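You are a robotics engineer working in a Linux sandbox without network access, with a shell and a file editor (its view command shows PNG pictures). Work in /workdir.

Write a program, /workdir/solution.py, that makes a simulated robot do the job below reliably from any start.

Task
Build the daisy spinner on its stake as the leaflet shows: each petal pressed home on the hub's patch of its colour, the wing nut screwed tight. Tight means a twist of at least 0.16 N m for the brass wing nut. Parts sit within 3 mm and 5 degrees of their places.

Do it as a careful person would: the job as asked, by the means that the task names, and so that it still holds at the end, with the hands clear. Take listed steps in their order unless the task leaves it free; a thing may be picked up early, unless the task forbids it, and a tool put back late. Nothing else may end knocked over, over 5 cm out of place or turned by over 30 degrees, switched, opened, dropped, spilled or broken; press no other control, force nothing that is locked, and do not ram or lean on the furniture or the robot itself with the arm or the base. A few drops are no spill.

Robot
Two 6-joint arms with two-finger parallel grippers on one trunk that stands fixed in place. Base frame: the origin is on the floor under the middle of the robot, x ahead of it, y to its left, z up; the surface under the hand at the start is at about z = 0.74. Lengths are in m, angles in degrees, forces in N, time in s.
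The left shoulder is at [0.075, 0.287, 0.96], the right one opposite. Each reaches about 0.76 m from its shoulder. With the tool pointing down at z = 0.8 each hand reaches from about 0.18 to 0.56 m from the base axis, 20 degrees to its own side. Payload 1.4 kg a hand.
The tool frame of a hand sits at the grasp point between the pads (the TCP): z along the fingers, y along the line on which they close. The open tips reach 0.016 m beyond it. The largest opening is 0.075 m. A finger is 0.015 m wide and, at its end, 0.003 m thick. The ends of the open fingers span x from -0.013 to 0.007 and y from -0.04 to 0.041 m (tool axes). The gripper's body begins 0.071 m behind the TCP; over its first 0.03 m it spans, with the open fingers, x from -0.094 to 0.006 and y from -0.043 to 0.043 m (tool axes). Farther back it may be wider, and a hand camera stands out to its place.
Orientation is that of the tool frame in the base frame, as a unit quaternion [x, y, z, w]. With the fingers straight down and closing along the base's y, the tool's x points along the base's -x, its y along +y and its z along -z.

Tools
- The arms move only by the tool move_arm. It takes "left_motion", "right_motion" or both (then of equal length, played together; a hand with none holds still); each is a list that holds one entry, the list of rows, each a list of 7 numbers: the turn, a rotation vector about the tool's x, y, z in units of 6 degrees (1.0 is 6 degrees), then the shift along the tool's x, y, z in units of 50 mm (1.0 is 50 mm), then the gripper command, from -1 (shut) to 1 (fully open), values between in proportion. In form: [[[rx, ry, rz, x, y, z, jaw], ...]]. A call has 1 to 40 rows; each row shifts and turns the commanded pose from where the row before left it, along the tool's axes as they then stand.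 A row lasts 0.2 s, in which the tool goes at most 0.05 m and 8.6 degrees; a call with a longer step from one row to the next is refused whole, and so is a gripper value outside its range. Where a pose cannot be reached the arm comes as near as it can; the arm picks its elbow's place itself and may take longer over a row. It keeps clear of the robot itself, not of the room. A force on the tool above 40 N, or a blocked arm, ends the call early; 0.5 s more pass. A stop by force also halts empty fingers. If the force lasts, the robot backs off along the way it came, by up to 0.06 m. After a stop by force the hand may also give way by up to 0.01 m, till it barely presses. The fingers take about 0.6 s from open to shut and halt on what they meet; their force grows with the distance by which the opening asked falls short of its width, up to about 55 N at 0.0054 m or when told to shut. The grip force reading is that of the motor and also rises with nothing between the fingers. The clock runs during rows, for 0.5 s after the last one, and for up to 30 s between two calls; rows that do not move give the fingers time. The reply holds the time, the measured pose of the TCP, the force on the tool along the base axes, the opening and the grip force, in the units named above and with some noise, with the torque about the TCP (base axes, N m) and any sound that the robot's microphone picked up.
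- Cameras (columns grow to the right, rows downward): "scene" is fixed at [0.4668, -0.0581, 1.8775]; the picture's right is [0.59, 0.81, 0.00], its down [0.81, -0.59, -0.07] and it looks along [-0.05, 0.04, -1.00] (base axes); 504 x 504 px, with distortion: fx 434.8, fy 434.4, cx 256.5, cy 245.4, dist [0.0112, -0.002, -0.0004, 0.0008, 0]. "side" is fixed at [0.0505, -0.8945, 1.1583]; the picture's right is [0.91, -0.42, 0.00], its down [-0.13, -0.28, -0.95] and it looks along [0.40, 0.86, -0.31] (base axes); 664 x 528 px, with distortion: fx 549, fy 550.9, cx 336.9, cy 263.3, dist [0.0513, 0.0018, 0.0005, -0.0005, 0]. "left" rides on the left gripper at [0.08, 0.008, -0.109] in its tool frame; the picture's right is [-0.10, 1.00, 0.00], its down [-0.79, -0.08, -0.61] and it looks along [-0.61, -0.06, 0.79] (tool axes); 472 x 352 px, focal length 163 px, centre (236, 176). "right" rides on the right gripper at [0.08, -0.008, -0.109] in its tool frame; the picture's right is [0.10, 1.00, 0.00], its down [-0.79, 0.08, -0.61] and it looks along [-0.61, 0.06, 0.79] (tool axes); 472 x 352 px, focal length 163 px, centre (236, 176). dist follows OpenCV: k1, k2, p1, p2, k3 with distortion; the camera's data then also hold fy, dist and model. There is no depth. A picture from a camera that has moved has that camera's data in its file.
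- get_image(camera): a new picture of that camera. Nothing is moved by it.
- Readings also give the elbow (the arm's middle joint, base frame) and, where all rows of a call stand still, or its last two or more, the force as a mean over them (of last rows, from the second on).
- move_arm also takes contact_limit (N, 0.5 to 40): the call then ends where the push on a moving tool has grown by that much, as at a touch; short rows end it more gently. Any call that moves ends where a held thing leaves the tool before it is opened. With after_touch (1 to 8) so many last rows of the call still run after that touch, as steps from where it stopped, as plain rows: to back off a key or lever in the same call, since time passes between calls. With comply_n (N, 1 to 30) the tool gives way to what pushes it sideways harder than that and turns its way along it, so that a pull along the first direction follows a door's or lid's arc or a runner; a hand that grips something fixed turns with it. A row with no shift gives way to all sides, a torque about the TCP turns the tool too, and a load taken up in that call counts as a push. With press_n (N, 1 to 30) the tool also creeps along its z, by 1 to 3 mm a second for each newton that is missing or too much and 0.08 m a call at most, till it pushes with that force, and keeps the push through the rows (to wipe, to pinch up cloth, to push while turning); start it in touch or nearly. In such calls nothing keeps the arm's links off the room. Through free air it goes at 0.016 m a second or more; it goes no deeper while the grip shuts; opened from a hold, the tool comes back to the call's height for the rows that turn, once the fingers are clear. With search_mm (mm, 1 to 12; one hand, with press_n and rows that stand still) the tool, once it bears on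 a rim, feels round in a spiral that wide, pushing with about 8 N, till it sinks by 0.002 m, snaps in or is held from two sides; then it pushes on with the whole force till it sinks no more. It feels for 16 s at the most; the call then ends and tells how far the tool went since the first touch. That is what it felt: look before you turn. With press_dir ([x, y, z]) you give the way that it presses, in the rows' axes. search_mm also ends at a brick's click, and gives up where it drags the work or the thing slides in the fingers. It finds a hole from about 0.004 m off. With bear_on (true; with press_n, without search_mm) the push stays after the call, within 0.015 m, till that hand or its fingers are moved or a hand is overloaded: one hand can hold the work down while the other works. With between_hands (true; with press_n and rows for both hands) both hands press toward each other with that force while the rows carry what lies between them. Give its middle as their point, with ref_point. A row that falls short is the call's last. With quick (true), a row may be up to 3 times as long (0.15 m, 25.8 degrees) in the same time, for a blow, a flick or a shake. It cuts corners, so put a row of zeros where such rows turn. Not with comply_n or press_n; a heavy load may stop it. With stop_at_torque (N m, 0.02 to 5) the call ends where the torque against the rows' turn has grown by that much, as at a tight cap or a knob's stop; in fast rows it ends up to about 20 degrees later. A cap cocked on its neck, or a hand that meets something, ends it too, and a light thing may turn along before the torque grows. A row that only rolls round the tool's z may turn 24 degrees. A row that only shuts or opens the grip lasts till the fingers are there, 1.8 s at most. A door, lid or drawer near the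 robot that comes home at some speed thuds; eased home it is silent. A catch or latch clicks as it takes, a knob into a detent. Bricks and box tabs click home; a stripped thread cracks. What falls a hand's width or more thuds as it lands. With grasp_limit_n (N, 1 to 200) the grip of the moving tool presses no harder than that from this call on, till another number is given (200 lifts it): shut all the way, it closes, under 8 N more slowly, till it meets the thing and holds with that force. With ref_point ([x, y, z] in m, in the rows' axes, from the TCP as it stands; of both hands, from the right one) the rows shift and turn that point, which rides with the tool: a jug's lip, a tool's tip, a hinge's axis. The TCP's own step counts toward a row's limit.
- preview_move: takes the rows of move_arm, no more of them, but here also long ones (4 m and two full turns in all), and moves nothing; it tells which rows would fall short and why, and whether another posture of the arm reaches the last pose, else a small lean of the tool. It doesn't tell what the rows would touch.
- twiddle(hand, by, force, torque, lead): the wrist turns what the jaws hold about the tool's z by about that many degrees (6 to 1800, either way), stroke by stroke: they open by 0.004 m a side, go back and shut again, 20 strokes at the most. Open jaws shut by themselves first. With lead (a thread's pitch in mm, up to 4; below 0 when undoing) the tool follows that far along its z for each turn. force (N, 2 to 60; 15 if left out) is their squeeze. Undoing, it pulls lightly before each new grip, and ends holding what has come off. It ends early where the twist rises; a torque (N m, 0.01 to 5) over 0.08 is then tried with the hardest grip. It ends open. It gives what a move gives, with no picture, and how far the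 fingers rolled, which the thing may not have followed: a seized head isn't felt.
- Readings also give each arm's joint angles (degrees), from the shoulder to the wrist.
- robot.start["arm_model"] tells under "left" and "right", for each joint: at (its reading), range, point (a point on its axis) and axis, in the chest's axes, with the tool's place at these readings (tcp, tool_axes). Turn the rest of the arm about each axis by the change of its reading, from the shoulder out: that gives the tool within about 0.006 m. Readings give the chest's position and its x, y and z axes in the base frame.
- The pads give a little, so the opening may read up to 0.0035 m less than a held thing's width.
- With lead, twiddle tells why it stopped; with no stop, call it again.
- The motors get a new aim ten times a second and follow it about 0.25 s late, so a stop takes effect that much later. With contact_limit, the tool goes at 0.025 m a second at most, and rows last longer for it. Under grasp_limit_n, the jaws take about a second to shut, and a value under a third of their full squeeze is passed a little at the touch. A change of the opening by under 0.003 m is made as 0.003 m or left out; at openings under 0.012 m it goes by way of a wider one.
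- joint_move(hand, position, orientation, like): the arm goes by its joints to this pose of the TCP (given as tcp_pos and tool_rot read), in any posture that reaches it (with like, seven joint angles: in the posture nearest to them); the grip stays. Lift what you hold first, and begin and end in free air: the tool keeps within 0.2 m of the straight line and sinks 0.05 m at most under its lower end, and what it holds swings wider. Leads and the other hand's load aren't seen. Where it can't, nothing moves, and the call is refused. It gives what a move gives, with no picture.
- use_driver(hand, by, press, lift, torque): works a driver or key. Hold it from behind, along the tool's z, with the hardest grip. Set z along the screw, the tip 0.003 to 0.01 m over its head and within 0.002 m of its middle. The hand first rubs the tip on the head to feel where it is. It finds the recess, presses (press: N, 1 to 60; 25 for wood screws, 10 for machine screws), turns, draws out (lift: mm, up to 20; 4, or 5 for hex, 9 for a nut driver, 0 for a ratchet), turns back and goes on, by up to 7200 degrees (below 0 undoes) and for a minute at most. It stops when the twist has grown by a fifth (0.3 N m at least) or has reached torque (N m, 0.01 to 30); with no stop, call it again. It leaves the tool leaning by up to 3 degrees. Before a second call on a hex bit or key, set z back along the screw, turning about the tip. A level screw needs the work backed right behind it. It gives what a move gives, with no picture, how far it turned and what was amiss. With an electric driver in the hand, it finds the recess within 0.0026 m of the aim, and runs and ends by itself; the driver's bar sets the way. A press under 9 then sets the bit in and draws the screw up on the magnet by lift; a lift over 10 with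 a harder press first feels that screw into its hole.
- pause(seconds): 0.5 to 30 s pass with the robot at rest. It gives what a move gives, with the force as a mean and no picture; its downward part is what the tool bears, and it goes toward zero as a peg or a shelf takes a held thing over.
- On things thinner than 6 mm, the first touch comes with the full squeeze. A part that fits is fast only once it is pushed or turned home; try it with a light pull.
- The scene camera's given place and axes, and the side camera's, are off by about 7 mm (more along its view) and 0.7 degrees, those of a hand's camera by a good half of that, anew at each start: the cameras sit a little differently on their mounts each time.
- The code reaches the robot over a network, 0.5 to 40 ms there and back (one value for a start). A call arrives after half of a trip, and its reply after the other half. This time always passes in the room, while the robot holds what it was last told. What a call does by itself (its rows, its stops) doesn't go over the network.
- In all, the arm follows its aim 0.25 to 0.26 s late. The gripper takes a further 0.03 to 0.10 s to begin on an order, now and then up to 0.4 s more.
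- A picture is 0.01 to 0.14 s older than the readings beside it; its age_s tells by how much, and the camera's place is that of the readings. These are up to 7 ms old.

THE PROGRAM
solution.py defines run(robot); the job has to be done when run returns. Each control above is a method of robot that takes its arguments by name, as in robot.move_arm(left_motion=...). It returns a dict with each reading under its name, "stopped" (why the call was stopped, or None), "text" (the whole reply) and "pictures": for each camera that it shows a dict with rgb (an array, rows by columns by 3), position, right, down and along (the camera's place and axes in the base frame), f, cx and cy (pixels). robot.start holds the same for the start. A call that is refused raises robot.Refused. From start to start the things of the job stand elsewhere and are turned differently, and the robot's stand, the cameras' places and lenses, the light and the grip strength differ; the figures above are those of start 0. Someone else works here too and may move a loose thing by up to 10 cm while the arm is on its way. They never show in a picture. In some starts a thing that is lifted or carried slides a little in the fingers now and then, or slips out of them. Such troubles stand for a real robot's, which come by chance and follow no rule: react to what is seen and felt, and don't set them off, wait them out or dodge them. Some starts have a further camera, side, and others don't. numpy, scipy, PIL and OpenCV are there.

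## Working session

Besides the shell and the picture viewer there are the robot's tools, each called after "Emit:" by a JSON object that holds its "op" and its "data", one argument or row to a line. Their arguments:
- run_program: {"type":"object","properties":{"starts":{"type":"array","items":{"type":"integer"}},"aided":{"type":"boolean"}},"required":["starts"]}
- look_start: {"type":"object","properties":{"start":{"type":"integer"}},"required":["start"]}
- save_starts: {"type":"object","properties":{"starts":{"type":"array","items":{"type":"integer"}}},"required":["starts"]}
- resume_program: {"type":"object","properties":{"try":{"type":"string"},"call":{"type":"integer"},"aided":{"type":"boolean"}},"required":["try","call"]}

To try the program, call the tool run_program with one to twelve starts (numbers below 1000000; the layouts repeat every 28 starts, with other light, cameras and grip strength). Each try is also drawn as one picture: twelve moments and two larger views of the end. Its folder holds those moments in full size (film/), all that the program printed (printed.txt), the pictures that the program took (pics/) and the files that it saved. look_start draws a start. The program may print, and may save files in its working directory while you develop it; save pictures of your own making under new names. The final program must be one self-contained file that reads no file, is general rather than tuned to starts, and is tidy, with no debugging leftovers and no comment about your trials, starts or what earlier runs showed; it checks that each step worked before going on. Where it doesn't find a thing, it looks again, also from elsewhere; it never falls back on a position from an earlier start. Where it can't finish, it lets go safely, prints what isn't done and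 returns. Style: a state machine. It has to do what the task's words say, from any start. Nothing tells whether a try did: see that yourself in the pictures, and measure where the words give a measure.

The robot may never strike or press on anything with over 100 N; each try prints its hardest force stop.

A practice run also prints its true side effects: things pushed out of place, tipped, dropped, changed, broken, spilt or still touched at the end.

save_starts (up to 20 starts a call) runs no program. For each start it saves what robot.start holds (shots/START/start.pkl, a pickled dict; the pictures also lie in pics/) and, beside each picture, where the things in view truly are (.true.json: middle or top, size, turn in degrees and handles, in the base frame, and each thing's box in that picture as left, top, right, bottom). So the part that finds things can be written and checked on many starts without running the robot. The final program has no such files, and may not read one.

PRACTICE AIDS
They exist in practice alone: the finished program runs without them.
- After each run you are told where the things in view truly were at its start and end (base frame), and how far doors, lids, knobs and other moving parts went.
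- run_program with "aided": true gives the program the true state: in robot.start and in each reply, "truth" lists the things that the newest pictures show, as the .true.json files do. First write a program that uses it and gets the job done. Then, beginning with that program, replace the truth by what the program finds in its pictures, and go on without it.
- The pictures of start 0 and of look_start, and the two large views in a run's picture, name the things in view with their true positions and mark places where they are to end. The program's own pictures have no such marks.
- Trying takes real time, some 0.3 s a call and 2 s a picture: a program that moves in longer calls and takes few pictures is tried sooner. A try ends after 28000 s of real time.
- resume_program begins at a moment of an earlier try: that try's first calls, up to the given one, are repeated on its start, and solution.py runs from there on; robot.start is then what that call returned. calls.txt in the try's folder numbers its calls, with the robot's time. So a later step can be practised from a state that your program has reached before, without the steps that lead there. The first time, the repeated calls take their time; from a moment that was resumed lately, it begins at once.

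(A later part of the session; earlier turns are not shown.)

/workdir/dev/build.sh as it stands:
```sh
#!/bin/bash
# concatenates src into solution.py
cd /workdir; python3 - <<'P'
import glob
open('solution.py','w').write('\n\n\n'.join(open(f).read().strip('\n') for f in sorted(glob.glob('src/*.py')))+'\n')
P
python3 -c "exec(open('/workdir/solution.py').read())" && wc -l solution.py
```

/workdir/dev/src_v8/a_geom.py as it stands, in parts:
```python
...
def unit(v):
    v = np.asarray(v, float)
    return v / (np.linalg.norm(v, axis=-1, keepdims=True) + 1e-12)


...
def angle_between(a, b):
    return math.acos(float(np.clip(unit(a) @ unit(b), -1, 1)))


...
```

```bash
cd /workdir && grep -n -B1 -A4 "def angle_between" src/*.py; grep -rn "angle_between" dev/*.py | head -3; grep -n "#" solution.py | cut -c1-190; head -20 solution.py
```

```text
src/a_geom.py-81-
src/a_geom.py:82:def angle_between(a, b):
src/a_geom.py-83-    return math.acos(float(np.clip(unit(a) @ unit(b), -1, 1)))
src/a_geom.py-84-
src/a_geom.py-85-
src/a_geom.py-86-def heading(v):
dev/t_ck.py:13:        out.append('%s %.0f %s tip%s lean%.0f n%d -> %s'%(fmt(g) if g else 'push',cost,arm.side,(apply(inv(T)@tools[0],TIP*Z)*1000).round()[:2],angle_between(tools[0][:3,2],-Z)/DEG,len(tools),ypr(sc.places[n]).round()[[0,3,4]]))
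dev/t_plan3.py:18:        print(k,n,ypr(W[n]).round(),'take',c,'slide %.1f'%c2,*(() if a is None else (a.side,'lean %.0f'%(angle_between(tool[:3,2],-Z)/DEG),(apply(inv(W[n]),apply(tool,[0,0,TIP]))*1000).round(),(S[:2,3]*1000).round())),'%.1fs'%(time.time()-t0),flush=True)
dev/t_plan4.py:23:                W2=dict(W); W2[n]=S@W[n]; out[-1]+=' PUSH %.0f%s lean%.0f %s -> %s'%(c,a.side[0],angle_between(tool[:3,2],-Z)/DEG,(S[:2,3]*1000).round(),tell(n,W2,r.best_take(W2[n],False)))
10:# ---------------------------------------------------------------- geometry
101:# -------------------------------------------------------------- kinematics
102:# Joints here: turret, shoulder, elbow, wrist pitch, wrist swing, roll; all
103:# zero with the upper arm upright and the forearm and tool pointing ahead.
176:# ------------------------------------------------------------------ shapes
305:# ---------------------------------------------------------------- the parts
310:# In a petal's frame: the plane of its blade, its tip, the middle of its bar, and the half turn about that bar.
434:# ------------------------------------------------------------------ vision
437:# hue, its tolerance, least saturation, least and most strength (saturation plus half the brightness)
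690:# ---------------------------------------------------------------- the arms
697:# joint offsets, shift of the arm's foot, play in the turret
764:    # seeing
801:    # moving
825:                # The robot's own aim has fallen short as well, and is only roughly known till the next jump.
917:# ------------------------------------------------------------ room to move
920:# For each grade of room, the clearance (mm) of fingers and load to the side and below, and that of the palm.
924:# Costs, by which plans are compared: of setting a part down to take it anew, and of working at the very end of the reach.
926:# The hand camera's place in the tool's frame, and the way in which it has a clear view.
1045:    # The robot keeps the hand off its own body by the readings, not by where the hand truly is.
1082:# ------------------------------------------------------- grips and regrips
1115:# How a petal rests on the table, the right way up and overturned.
1142:                # A fingertip that leans ahead gets down to a lying nut's wing with its corner only.
1274:# How the shut fingers may stand as they push: their lean ahead and aside, and their spin (degrees).
1397:        # Fingers that slant over the part tend to ride up on it.
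1506:# --------------------------------------------------------- what lies where
1514:# The point of each thing around which its colours are densest, the width of that spot (mm), and those colours.
1577:        # For each petal, how much speaks for its lying upside down since it was last put down.
1759:# ------------------------------------------------- both arms in the room
1761:# The hand's yaw, pitch and roll (degrees), and the camera's distance, for the views from which an arm learns its errors.
1897:# -------------------------------------------------------------- the spinner
1900:# Heights over the table: the parts' undersides as they are put on, the axle's shoulder, its end, and the tight nut's foot.
2022:# ------------------------------------------------------ handling the parts
2024:# How far a held part may be from where it is expected: turns about the tool's axes (degrees), then shifts (mm).
2027:# Places around an aim that are tried in turn, in mm along and across the hand.
2202:# ---------------------------------------------------- building the spinner
2205:# A leaning hand drifts ahead as it sinks, so the aims over the pegs lie a little behind (mm along and across the hand).
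2207:# The twist read at the wrist, friction included, at which the nut is surely tight.
2234:    # hub, centre and nut
2276:    # petals
2375:    # the nut on its thread
2502:# ------------------------------------------------------- the state machine
2538:    # getting ready
2591:    # deciding
2689:    # moving parts
2729:    # building
2809:    # troubles, and the end
import functools
import math
from dataclasses import dataclass, replace

import cv2
import numpy as np
from scipy import ndimage
from scipy.spatial.transform import Rotation

# ---------------------------------------------------------------- geometry

MM = 0.001
DEG = math.pi / 180
X, Y, Z = np.eye(3)


def unit(v):
    v = np.asarray(v, float)
    return v / (np.linalg.norm(v, axis=-1, keepdims=True) + 1e-12)
```

```bash
cd /workdir && python3 - <<'P'
p='src/a_geom.py'
s=open(p).read()
a='''def angle_between(a, b):
    return math.acos(float(np.clip(unit(a) @ unit(b), -1, 1)))


'''
assert a in s
s=s.replace(a,'')
s='''"""Builds the daisy spinner on its stake: hub, six petals, centre and wing nut, in the leaflet's order.

Things are found by fitting their known shapes to the pictures. A state machine (Job, at the end) brings each part into
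a grip that suits the spinner, builds it in, and checks by sight, sound or twist that it is home before going on.
"""
'''+s
open(p,'w').write(s)
P
dev/build.sh && rm -rf dev/src_v9 && cp -r src dev/src_v9 && cp solution.py dev/solution_v9.py
```

```text
2852 solution.py
```

Emit:
{"op": "run_program", "data": {
  "starts": [200,201,202,203,204,205,206,207,208,209],
  "aided": false
}}

```text
start 200: the program ran to its end; ended at 951 s after 448 calls; force stops 0; side effects: none; picture: runs/065_start200/film.png
truly, at the start (base frame, m): spinner hub middle [0.521, 0.204, 0.752], turned 99.0 degrees; daisy centre middle [0.621, 0.105, 0.748], turned 5.0 degrees; red petal middle [0.416, -0.342, 0.758], turned 171.0 degrees; orange petal middle [0.729, -0.022, 0.748], turned 137.0 degrees; yellow petal middle [0.291, -0.197, 0.748], turned 121.0 degrees; green petal middle [0.369, -0.001, 0.748], turned -84.0 degrees; blue petal middle [0.552, -0.192, 0.748], turned -8.0 degrees; purple petal middle [0.665, 0.119, 0.748], turned 3.0 degrees; brass wing nut middle [0.414, 0.167, 0.748], turned -14.0 degrees; right petal rack middle [0.403, -0.269, 0.754], turned -129.0 degrees; spinner stake middle [0.465, 0.03, 0.787], turned -135.0 degrees
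truly, at the end (base frame, m): spinner hub middle [0.521, 0.204, 0.752], turned 99.0 degrees; daisy centre middle [0.307, -0.013, 0.748], turned -115.0 degrees; red petal middle [0.416, -0.342, 0.758], turned 171.0 degrees; orange petal middle [0.691, 0.014, 0.749], turned 57.0 degrees; yellow petal middle [0.291, -0.197, 0.748], turned 121.0 degrees; green petal middle [0.369, -0.001, 0.748], turned -84.0 degrees; blue petal middle [0.328, -0.095, 0.748], turned -59.0 degrees; purple petal middle [0.664, 0.119, 0.748], turned 3.0 degrees; brass wing nut middle [0.414, 0.167, 0.748], turned -14.0 degrees; clay pot middle [0.382, -0.707, 0.777], turned -135.0 degrees; right petal rack middle [0.403, -0.269, 0.754], turned -129.0 degrees
decide: there is no way to get hold of the orange
decide: there is no way to get hold of the orange
decide: there is no way to get hold of the orange
decide: there is no way to get hold of the orange
decide: there is no way to get hold of the orange
decide: there is no way to get hold of the orange
decide: there is no way to get hold of the orange
decide: there is no way to get hold of the orange
decide: there is no way to get hold of the orange
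decide: there is no way to get hold of the orange
decide: there is no way to get hold of the orange
decide: there is no way to get hold of the orange
decide: there is no way to get hold of the orange
decide: there is no way to get hold of the orange
decide: there is no way to get hold of the orange
decide: there is no way to get hold of the orange
not done: not built in are hub, yellow, orange, red, purple, blue, green, centre, nut

start 201: the program ran to its end; ended at 849 s after 474 calls; force stops 0; side effects: none; picture: runs/065_start201/film.png
truly, at the start (base frame, m): spinner hub middle [0.376, 0.385, 0.752], turned -170.0 degrees; daisy centre middle [0.332, 0.004, 0.748], turned 20.0 degrees; red petal middle [0.386, 0.001, 0.75], turned 140.0 degrees; orange petal middle [0.61, 0.319, 0.771], turned -3.0 degrees; yellow petal middle [0.363, -0.247, 0.749], turned -10.0 degrees; green petal middle [0.505, 0.387, 0.771], turned -123.0 degrees; blue petal middle [0.615, 0.002, 0.748], turned 106.0 degrees; purple petal middle [0.556, 0.354, 0.771], turned 117.0 degrees; brass wing nut middle [0.558, 0.155, 0.748], turned -81.0 degrees; right petal rack middle [0.442, -0.155, 0.754], turned -101.0 degrees; spinner stake middle [0.457, 0.1, 0.787], turned -90.0 degrees; left petal rack middle [0.552, 0.346, 0.754], turned 57.0 degrees
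truly, at the end (base frame, m): spinner hub middle [0.575, 0.1, 0.788], turned 124.0 degrees; daisy centre middle [0.332, 0.004, 0.748], turned 20.0 degrees; red petal middle [0.386, 0.001, 0.75], turned 140.0 degrees; orange petal middle [0.622, 0.298, 0.756], turned -7.0 degrees; yellow petal middle [0.541, 0.03, 0.792], turned 124.0 degrees; green petal middle [0.506, 0.385, 0.771], turned -121.0 degrees; blue petal middle [0.376, 0.212, 0.748], turned -120.0 degrees; purple petal middle [0.557, 0.353, 0.771], turned 119.0 degrees; brass wing nut middle [0.554, 0.009, 0.748], turned -145.0 degrees; left petal rack middle [0.554, 0.345, 0.754], turned 58.0 degrees
take: the left arm was stopped in row 1 (left hand): the held thing left the tool; the commanded pose is now the measured one
take: the fingers did not get down beside the blue
take: the fingers did not get down beside the blue
take: the fingers did not get down beside the blue
the hub is on
the yellow is on
take: the left arm was stopped in row 6 (left hand): the held thing left the tool; the commanded pose is now the measured one
decide: there is no way to get hold of the orange
decide: there is no way to get hold of the orange
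decide: there is no way to get hold of the orange
decide: there is no way to get hold of the orange
decide: there is no way to get hold of the orange
decide: there is no way to get hold of the orange
decide: there is no way to get hold of the orange
decide: there is no way to get hold of the orange
decide: there is no way to get hold of the orange
decide: there is no way to get hold of the orange
decide: there is no way to get hold of the orange
decide: there is no way to get hold of the orange
decide: there is no way to get hold of the orange
decide: there is no way to get hold of the orange
decide: there is no way to get hold of the orange
not done: not built in are orange, red, purple, blue, green, centre, nut

start 202: the program ran to its end; ended at 1198 s after 877 calls; force stops 0; side effects: none; picture: runs/065_start202/film.png
truly, at the start (base frame, m): spinner hub middle [0.388, 0.053, 0.752], turned 1.0 degrees; daisy centre middle [0.534, -0.163, 0.748], turned 122.0 degrees; red petal middle [0.459, -0.336, 0.752], turned 40.0 degrees; orange petal middle [0.577, -0.014, 0.748], turned 158.0 degrees; yellow petal middle [0.373, -0.146, 0.748], turned -4.0 degrees; green petal middle [0.3, 0.211, 0.748], turned -83.0 degrees; blue petal middle [0.539, -0.176, 0.763], turned 72.0 degrees; purple petal middle [0.438, 0.258, 0.756], turned 143.0 degrees; brass wing nut middle [0.299, 0.058, 0.748], turned -136.0 degrees; right petal rack middle [0.335, -0.332, 0.754], turned -83.0 degrees; spinner stake middle [0.358, -0.05, 0.787], turned -90.0 degrees; left petal rack middle [0.419, 0.199, 0.754], turned 99.0 degrees
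truly, at the end (base frame, m): spinner hub middle [0.467, -0.05, 0.788], turned 0.0 degrees; daisy centre middle [0.467, -0.05, 0.808], turned -31.0 degrees; red petal middle [0.545, -0.049, 0.795], turned 1.0 degrees; orange petal middle [0.507, 0.017, 0.795], turned 1.0 degrees; yellow petal middle [0.428, 0.016, 0.795], turned 0.0 degrees; green petal middle [0.389, -0.05, 0.795], turned -1.0 degrees; blue petal middle [0.428, -0.116, 0.795], turned 0.0 degrees; purple petal middle [0.507, -0.116, 0.795], turned 0.0 degrees; brass wing nut middle [0.467, -0.05, 0.83], turned -150.0 degrees; right petal rack middle [0.335, -0.332, 0.754], turned -83.0 degrees
the hub is on
the yellow is on
the orange is on
the red is on
the purple is on
the blue is on
the green is on
the centre is on
the nut is on
the daisy spinner is built

start 203: the program ran to its end; ended at 1054 s after 734 calls; force stops 0; side effects: none; picture: runs/065_start203/film.png
truly, at the start (base frame, m): spinner hub middle [0.257, 0.066, 0.752], turned -114.0 degrees; daisy centre middle [0.483, -0.022, 0.748], turned -46.0 degrees; red petal middle [0.583, 0.104, 0.749], turned 2.0 degrees; orange petal middle [0.331, 0.36, 0.771], turned 74.0 degrees; yellow petal middle [0.477, 0.264, 0.748], turned -45.0 degrees; green petal middle [0.241, 0.273, 0.771], turned -46.0 degrees; blue petal middle [0.552, -0.216, 0.748], turned 129.0 degrees; purple petal middle [0.285, 0.315, 0.771], turned -166.0 degrees; brass wing nut middle [0.446, -0.176, 0.748], turned -5.0 degrees; left petal rack middle [0.292, 0.31, 0.754], turned 134.0 degrees; spinner stake middle [0.394, 0.041, 0.787], turned -45.0 degrees; daisy spinner leaflet middle [0.691, 0.294, 0.873], turned -46.0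 degrees; right petal rack middle [0.622, -0.057, 0.754], turned -45.0 degrees
truly, at the end (base frame, m): spinner hub middle [0.476, 0.123, 0.788], turned 43.0 degrees; daisy centre middle [0.476, 0.123, 0.808], turned -163.0 degrees; red petal middle [0.534, 0.175, 0.795], turned 42.0 degrees; orange petal middle [0.46, 0.198, 0.795], turned 43.0 degrees; yellow petal middle [0.402, 0.145, 0.795], turned 43.0 degrees; green petal middle [0.418, 0.071, 0.795], turned 42.0 degrees; blue petal middle [0.492, 0.047, 0.796], turned 43.0 degrees; purple petal middle [0.551, 0.101, 0.795], turned 43.0 degrees; brass wing nut middle [0.477, 0.123, 0.83], turned -105.0 degrees; clay pot middle [0.297, 0.764, 0.795], turned -45.0 degrees; left petal rack middle [0.29, 0.309, 0.754], turned 134.0 degrees
the hub is on
the yellow is on
the orange is on
the red is on
the purple is on
the blue is on
the green is on
the centre is on
the nut is on
the daisy spinner is built

start 204: the program ran to its end; ended at 1371 s after 985 calls; force stops 0; side effects: none; picture: runs/065_start204/film.png
truly, at the start (base frame, m): spinner hub middle [0.35, 0.201, 0.752], turned -98.0 degrees; daisy centre middle [0.427, 0.002, 0.748], turned 167.0 degrees; red petal middle [0.394, -0.033, 0.748], turned 176.0 degrees; orange petal middle [0.674, 0.215, 0.748], turned -96.0 degrees; yellow petal middle [0.354, -0.222, 0.754], turned 57.0 degrees; green petal middle [0.361, 0.387, 0.751], turned -28.0 degrees; blue petal middle [0.581, -0.201, 0.75], turned -27.0 degrees; purple petal middle [0.497, 0.358, 0.771], turned 136.0 degrees; brass wing nut middle [0.668, 0.125, 0.748], turned -47.0 degrees; spinner stake middle [0.458, 0.1, 0.787], turned -90.0 degrees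; right petal rack middle [0.444, -0.164, 0.754], turned -74.0 degrees; left petal rack middle [0.496, 0.35, 0.754], turned 76.0 degrees
truly, at the end (base frame, m): spinner hub middle [0.575, 0.1, 0.788], turned 5.0 degrees; daisy centre middle [0.575, 0.1, 0.808], turned 120.0 degrees; red petal middle [0.653, 0.106, 0.795], turned 5.0 degrees; orange petal middle [0.609, 0.169, 0.795], turned 5.0 degrees; yellow petal middle [0.53, 0.163, 0.794], turned 4.0 degrees; green petal middle [0.497, 0.095, 0.795], turned 4.0 degrees; blue petal middle [0.54, 0.031, 0.796], turned 4.0 degrees; purple petal middle [0.62, 0.037, 0.796], turned 4.0 degrees; brass wing nut middle [0.575, 0.1, 0.83], turned -15.0 degrees; left petal rack middle [0.496, 0.35, 0.754], turned 76.0 degrees
the hub is on
the yellow is on
the orange is on
the red is on
the purple is on
the blue is on
the green is on
the centre is on
the nut is on
the daisy spinner is built

start 205: the program ran to its end; ended at 1242 s after 878 calls; force stops 0; side effects: none; picture: runs/065_start205/film.png
truly, at the start (base frame, m): spinner hub middle [0.321, 0.382, 0.752], turned -47.0 degrees; daisy centre middle [0.617, 0.02, 0.748], turned -84.0 degrees; red petal middle [0.638, -0.017, 0.748], turned -122.0 degrees; orange petal middle [0.688, 0.379, 0.748], turned -180.0 degrees; yellow petal middle [0.542, 0.233, 0.748], turned 105.0 degrees; green petal middle [0.47, 0.453, 0.771], turned -101.0 degrees; blue petal middle [0.383, 0.013, 0.748], turned 128.0 degrees; purple petal middle [0.676, 0.234, 0.748], turned 16.0 degrees; brass wing nut middle [0.385, 0.28, 0.748], turned 0.0 degrees; spinner stake middle [0.457, 0.15, 0.787], turned -90.0 degrees; left petal rack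 middle [0.529, 0.432, 0.754], turned 79.0 degrees; right petal rack middle [0.48, -0.107, 0.754], turned -109.0 degrees
truly, at the end (base frame, m): spinner hub middle [0.575, 0.15, 0.788], turned -40.0 degrees; daisy centre middle [0.575, 0.15, 0.808], turned -140.0 degrees; red petal middle [0.635, 0.101, 0.795], turned -39.0 degrees; orange petal middle [0.648, 0.175, 0.795], turned -40.0 degrees; yellow petal middle [0.587, 0.227, 0.795], turned -40.0 degrees; green petal middle [0.514, 0.199, 0.795], turned -38.0 degrees; blue petal middle [0.502, 0.124, 0.795], turned -39.0 degrees; purple petal middle [0.563, 0.074, 0.795], turned -40.0 degrees; brass wing nut middle [0.575, 0.15, 0.83], turned -16.0 degrees; left petal rack middle [0.528, 0.432, 0.754], turned 78.0 degrees
the hub is on
the yellow is on
the orange is on
the red is on
the purple is on
the blue is on
build_petal: the left arm cannot take that posture
the green is on
the centre is on
the nut is on
the daisy spinner is built

start 206: the program ran to its end; ended at 1503 s after 1052 calls; force stops 0; side effects: none; picture: runs/065_start206/film.png
truly, at the start (base frame, m): spinner hub middle [0.241, 0.267, 0.752], turned 129.0 degrees; daisy centre middle [0.383, -0.062, 0.748], turned 4.0 degrees; red petal middle [0.593, 0.005, 0.748], turned -96.0 degrees; orange petal middle [0.585, 0.268, 0.748], turned 5.0 degrees; yellow petal middle [0.256, -0.15, 0.748], turned 105.0 degrees; green petal middle [0.389, 0.377, 0.75], turned 54.0 degrees; blue petal middle [0.447, -0.257, 0.763], turned 36.0 degrees; purple petal middle [0.459, 0.149, 0.748], turned 89.0 degrees; brass wing nut middle [0.511, -0.036, 0.748], turned -135.0 degrees; spinner stake middle [0.357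, 0.05, 0.787], turned -90.0 degrees; right petal rack middle [0.459, -0.213, 0.754], turned -69.0 degrees; left petal rack middle [0.417, 0.272, 0.754], turned 92.0 degrees
truly, at the end (base frame, m): spinner hub middle [0.474, 0.05, 0.788], turned 9.0 degrees; daisy centre middle [0.474, 0.05, 0.808], turned 62.0 degrees; red petal middle [0.551, 0.062, 0.796], turned 9.0 degrees; orange petal middle [0.502, 0.122, 0.795], turned 9.0 degrees; yellow petal middle [0.424, 0.109, 0.795], turned 10.0 degrees; green petal middle [0.397, 0.038, 0.794], turned 8.0 degrees; blue petal middle [0.445, -0.022, 0.795], turned 10.0 degrees; purple petal middle [0.523, -0.01, 0.796], turned 8.0 degrees; brass wing nut middle [0.474, 0.05, 0.83], turned -136.0 degrees; left petal rack middle [0.42, 0.273, 0.754], turned 91.0 degrees
take: the fingers did not get down beside the nut
carry: the left arm was stopped in row 13 (left hand): the held thing left the tool; the commanded pose is now the measured one
take: the left arm was stopped in row 6 (left hand): the held thing left the tool; the commanded pose is now the measured one
build_on_axle: the hub did not go down the axle
build_on_axle: the hub did not go down the axle
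the hub is on
the yellow is on
the orange is on
the red is on
the purple is on
the blue is on
the green is on
the centre is on
the nut is on
the daisy spinner is built

start 207: the program ran to its end; ended at 1338 s after 953 calls; force stops 0; side effects: none; picture: runs/065_start207/film.png
truly, at the start (base frame, m): spinner hub middle [0.287, 0.107, 0.752], turned 136.0 degrees; daisy centre middle [0.277, -0.123, 0.748], turned 97.0 degrees; red petal middle [0.592, -0.019, 0.748], turned 101.0 degrees; orange petal middle [0.522, 0.256, 0.771], turned 25.0 degrees; yellow petal middle [0.238, -0.153, 0.749], turned -47.0 degrees; green petal middle [0.288, 0.262, 0.748], turned -129.0 degrees; blue petal middle [0.435, -0.093, 0.749], turned -155.0 degrees; purple petal middle [0.422, 0.095, 0.749], turned 178.0 degrees; brass wing nut middle [0.26, -0.302, 0.748], turned 49.0 degrees; right petal rack middle [0.45, -0.23, 0.754], turned -90.0 degrees; spinner stake middle [0.358, 0.0, 0.787], turned -90.0 degrees; left petal rack middle [0.459, 0.253, 0.754], turned 85.0 degrees
truly, at the end (base frame, m): spinner hub middle [0.466, 0.0, 0.788], turned 5.0 degrees; daisy centre middle [0.466, 0.0, 0.808], turned 84.0 degrees; red petal middle [0.543, 0.008, 0.796], turned 6.0 degrees; orange petal middle [0.498, 0.07, 0.795], turned 6.0 degrees; yellow petal middle [0.419, 0.061, 0.795], turned 7.0 degrees; green petal middle [0.388, -0.007, 0.795], turned 5.0 degrees; blue petal middle [0.431, -0.07, 0.795], turned 4.0 degrees; purple petal middle [0.511, -0.063, 0.796], turned 5.0 degrees; brass wing nut middle [0.466, 0.0, 0.83], turned -31.0 degrees; left petal rack middle [0.458, 0.253, 0.754], turned 85.0 degrees
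the hub is on
take: the right arm was stopped in row 6 (right hand): the held thing left the tool; the commanded pose is now the measured one
the yellow is on
the orange is on
the red is on
the purple is on
the blue is on
take: the left arm was stopped in row 6 (left hand): the held thing left the tool; the commanded pose is now the measured one
the green is on
the centre is on
the nut is on
the daisy spinner is built

start 208: the program ran to its end; ended at 1203 s after 867 calls; force stops 0; side effects: none; picture: runs/065_start208/film.png
truly, at the start (base frame, m): spinner hub middle [0.399, 0.327, 0.752], turned 101.0 degrees; daisy centre middle [0.305, -0.279, 0.748], turned 94.0 degrees; red petal middle [0.588, -0.064, 0.748], turned 75.0 degrees; orange petal middle [0.334, 0.145, 0.748], turned -141.0 degrees; yellow petal middle [0.406, -0.325, 0.754], turned -178.0 degrees; green petal middle [0.453, -0.085, 0.748], turned 141.0 degrees; blue petal middle [0.527, -0.342, 0.749], turned -46.0 degrees; purple petal middle [0.633, 0.128, 0.749], turned -1.0 degrees; brass wing nut middle [0.33, -0.097, 0.748], turned -179.0 degrees; spinner stake middle [0.408, 0.0, 0.787], turned -90.0 degrees; right petal rack middle [0.486, -0.26, 0.754], turned -94.0 degrees; left petal rack middle [0.509, 0.186, 0.754], turned 100.0 degrees
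truly, at the end (base frame, m): spinner hub middle [0.525, 0.0, 0.788], turned -5.0 degrees; daisy centre middle [0.525, 0.0, 0.808], turned 51.0 degrees; red petal middle [0.603, -0.006, 0.796], turned -4.0 degrees; orange petal middle [0.57, 0.063, 0.796], turned -5.0 degrees; yellow petal middle [0.49, 0.069, 0.795], turned -4.0 degrees; green petal middle [0.447, 0.005, 0.795], turned -4.0 degrees; blue petal middle [0.48, -0.063, 0.794], turned -4.0 degrees; purple petal middle [0.559, -0.07, 0.795], turned -5.0 degrees; brass wing nut middle [0.525, 0.0, 0.83], turned -165.0 degrees
the hub is on
the yellow is on
the orange is on
the red is on
the purple is on
the blue is on
the green is on
the centre is on
the nut is on
the daisy spinner is built

start 209: the program ran to its end; ended at 1169 s after 805 calls; force stops 0; side effects: none; picture: runs/065_start209/film.png
truly, at the start (base frame, m): spinner hub middle [0.595, 0.125, 0.752], turned -92.0 degrees; daisy centre middle [0.247, -0.085, 0.748], turned 26.0 degrees; red petal middle [0.296, -0.058, 0.75], turned -112.0 degrees; orange petal middle [0.278, 0.21, 0.748], turned -94.0 degrees; yellow petal middle [0.428, -0.206, 0.761], turned 176.0 degrees; green petal middle [0.421, 0.306, 0.771], turned -72.0 degrees; blue petal middle [0.6, -0.297, 0.748], turned 102.0 degrees; purple petal middle [0.479, 0.324, 0.771], turned 168.0 degrees; brass wing nut middle [0.434, 0.145, 0.748], turned 58.0 degrees; left petal rack middle [0.483, 0.316, 0.754], turned 108.0 degrees; right petal rack middle [0.505, -0.191, 0.754], turned -92.0 degrees; spinner stake middle [0.358, 0.05, 0.787], turned -90.0 degrees
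truly, at the end (base frame, m): spinner hub middle [0.474, 0.05, 0.788], turned 9.0 degrees; daisy centre middle [0.474, 0.05, 0.808], turned -110.0 degrees; red petal middle [0.551, 0.062, 0.795], turned 9.0 degrees; orange petal middle [0.503, 0.122, 0.795], turned 9.0 degrees; yellow petal middle [0.424, 0.109, 0.795], turned 10.0 degrees; green petal middle [0.397, 0.039, 0.795], turned 8.0 degrees; blue petal middle [0.446, -0.022, 0.795], turned 9.0 degrees; purple petal middle [0.523, -0.01, 0.796], turned 8.0 degrees; brass wing nut middle [0.474, 0.05, 0.83], turned 134.0 degrees; left petal rack middle [0.481, 0.316, 0.754], turned 107.0 degrees
the hub is on
the yellow is on
the orange is on
the red is on
the purple is on
the blue is on
the green is on
the centre is on
the nut is on
the daisy spinner is built
```

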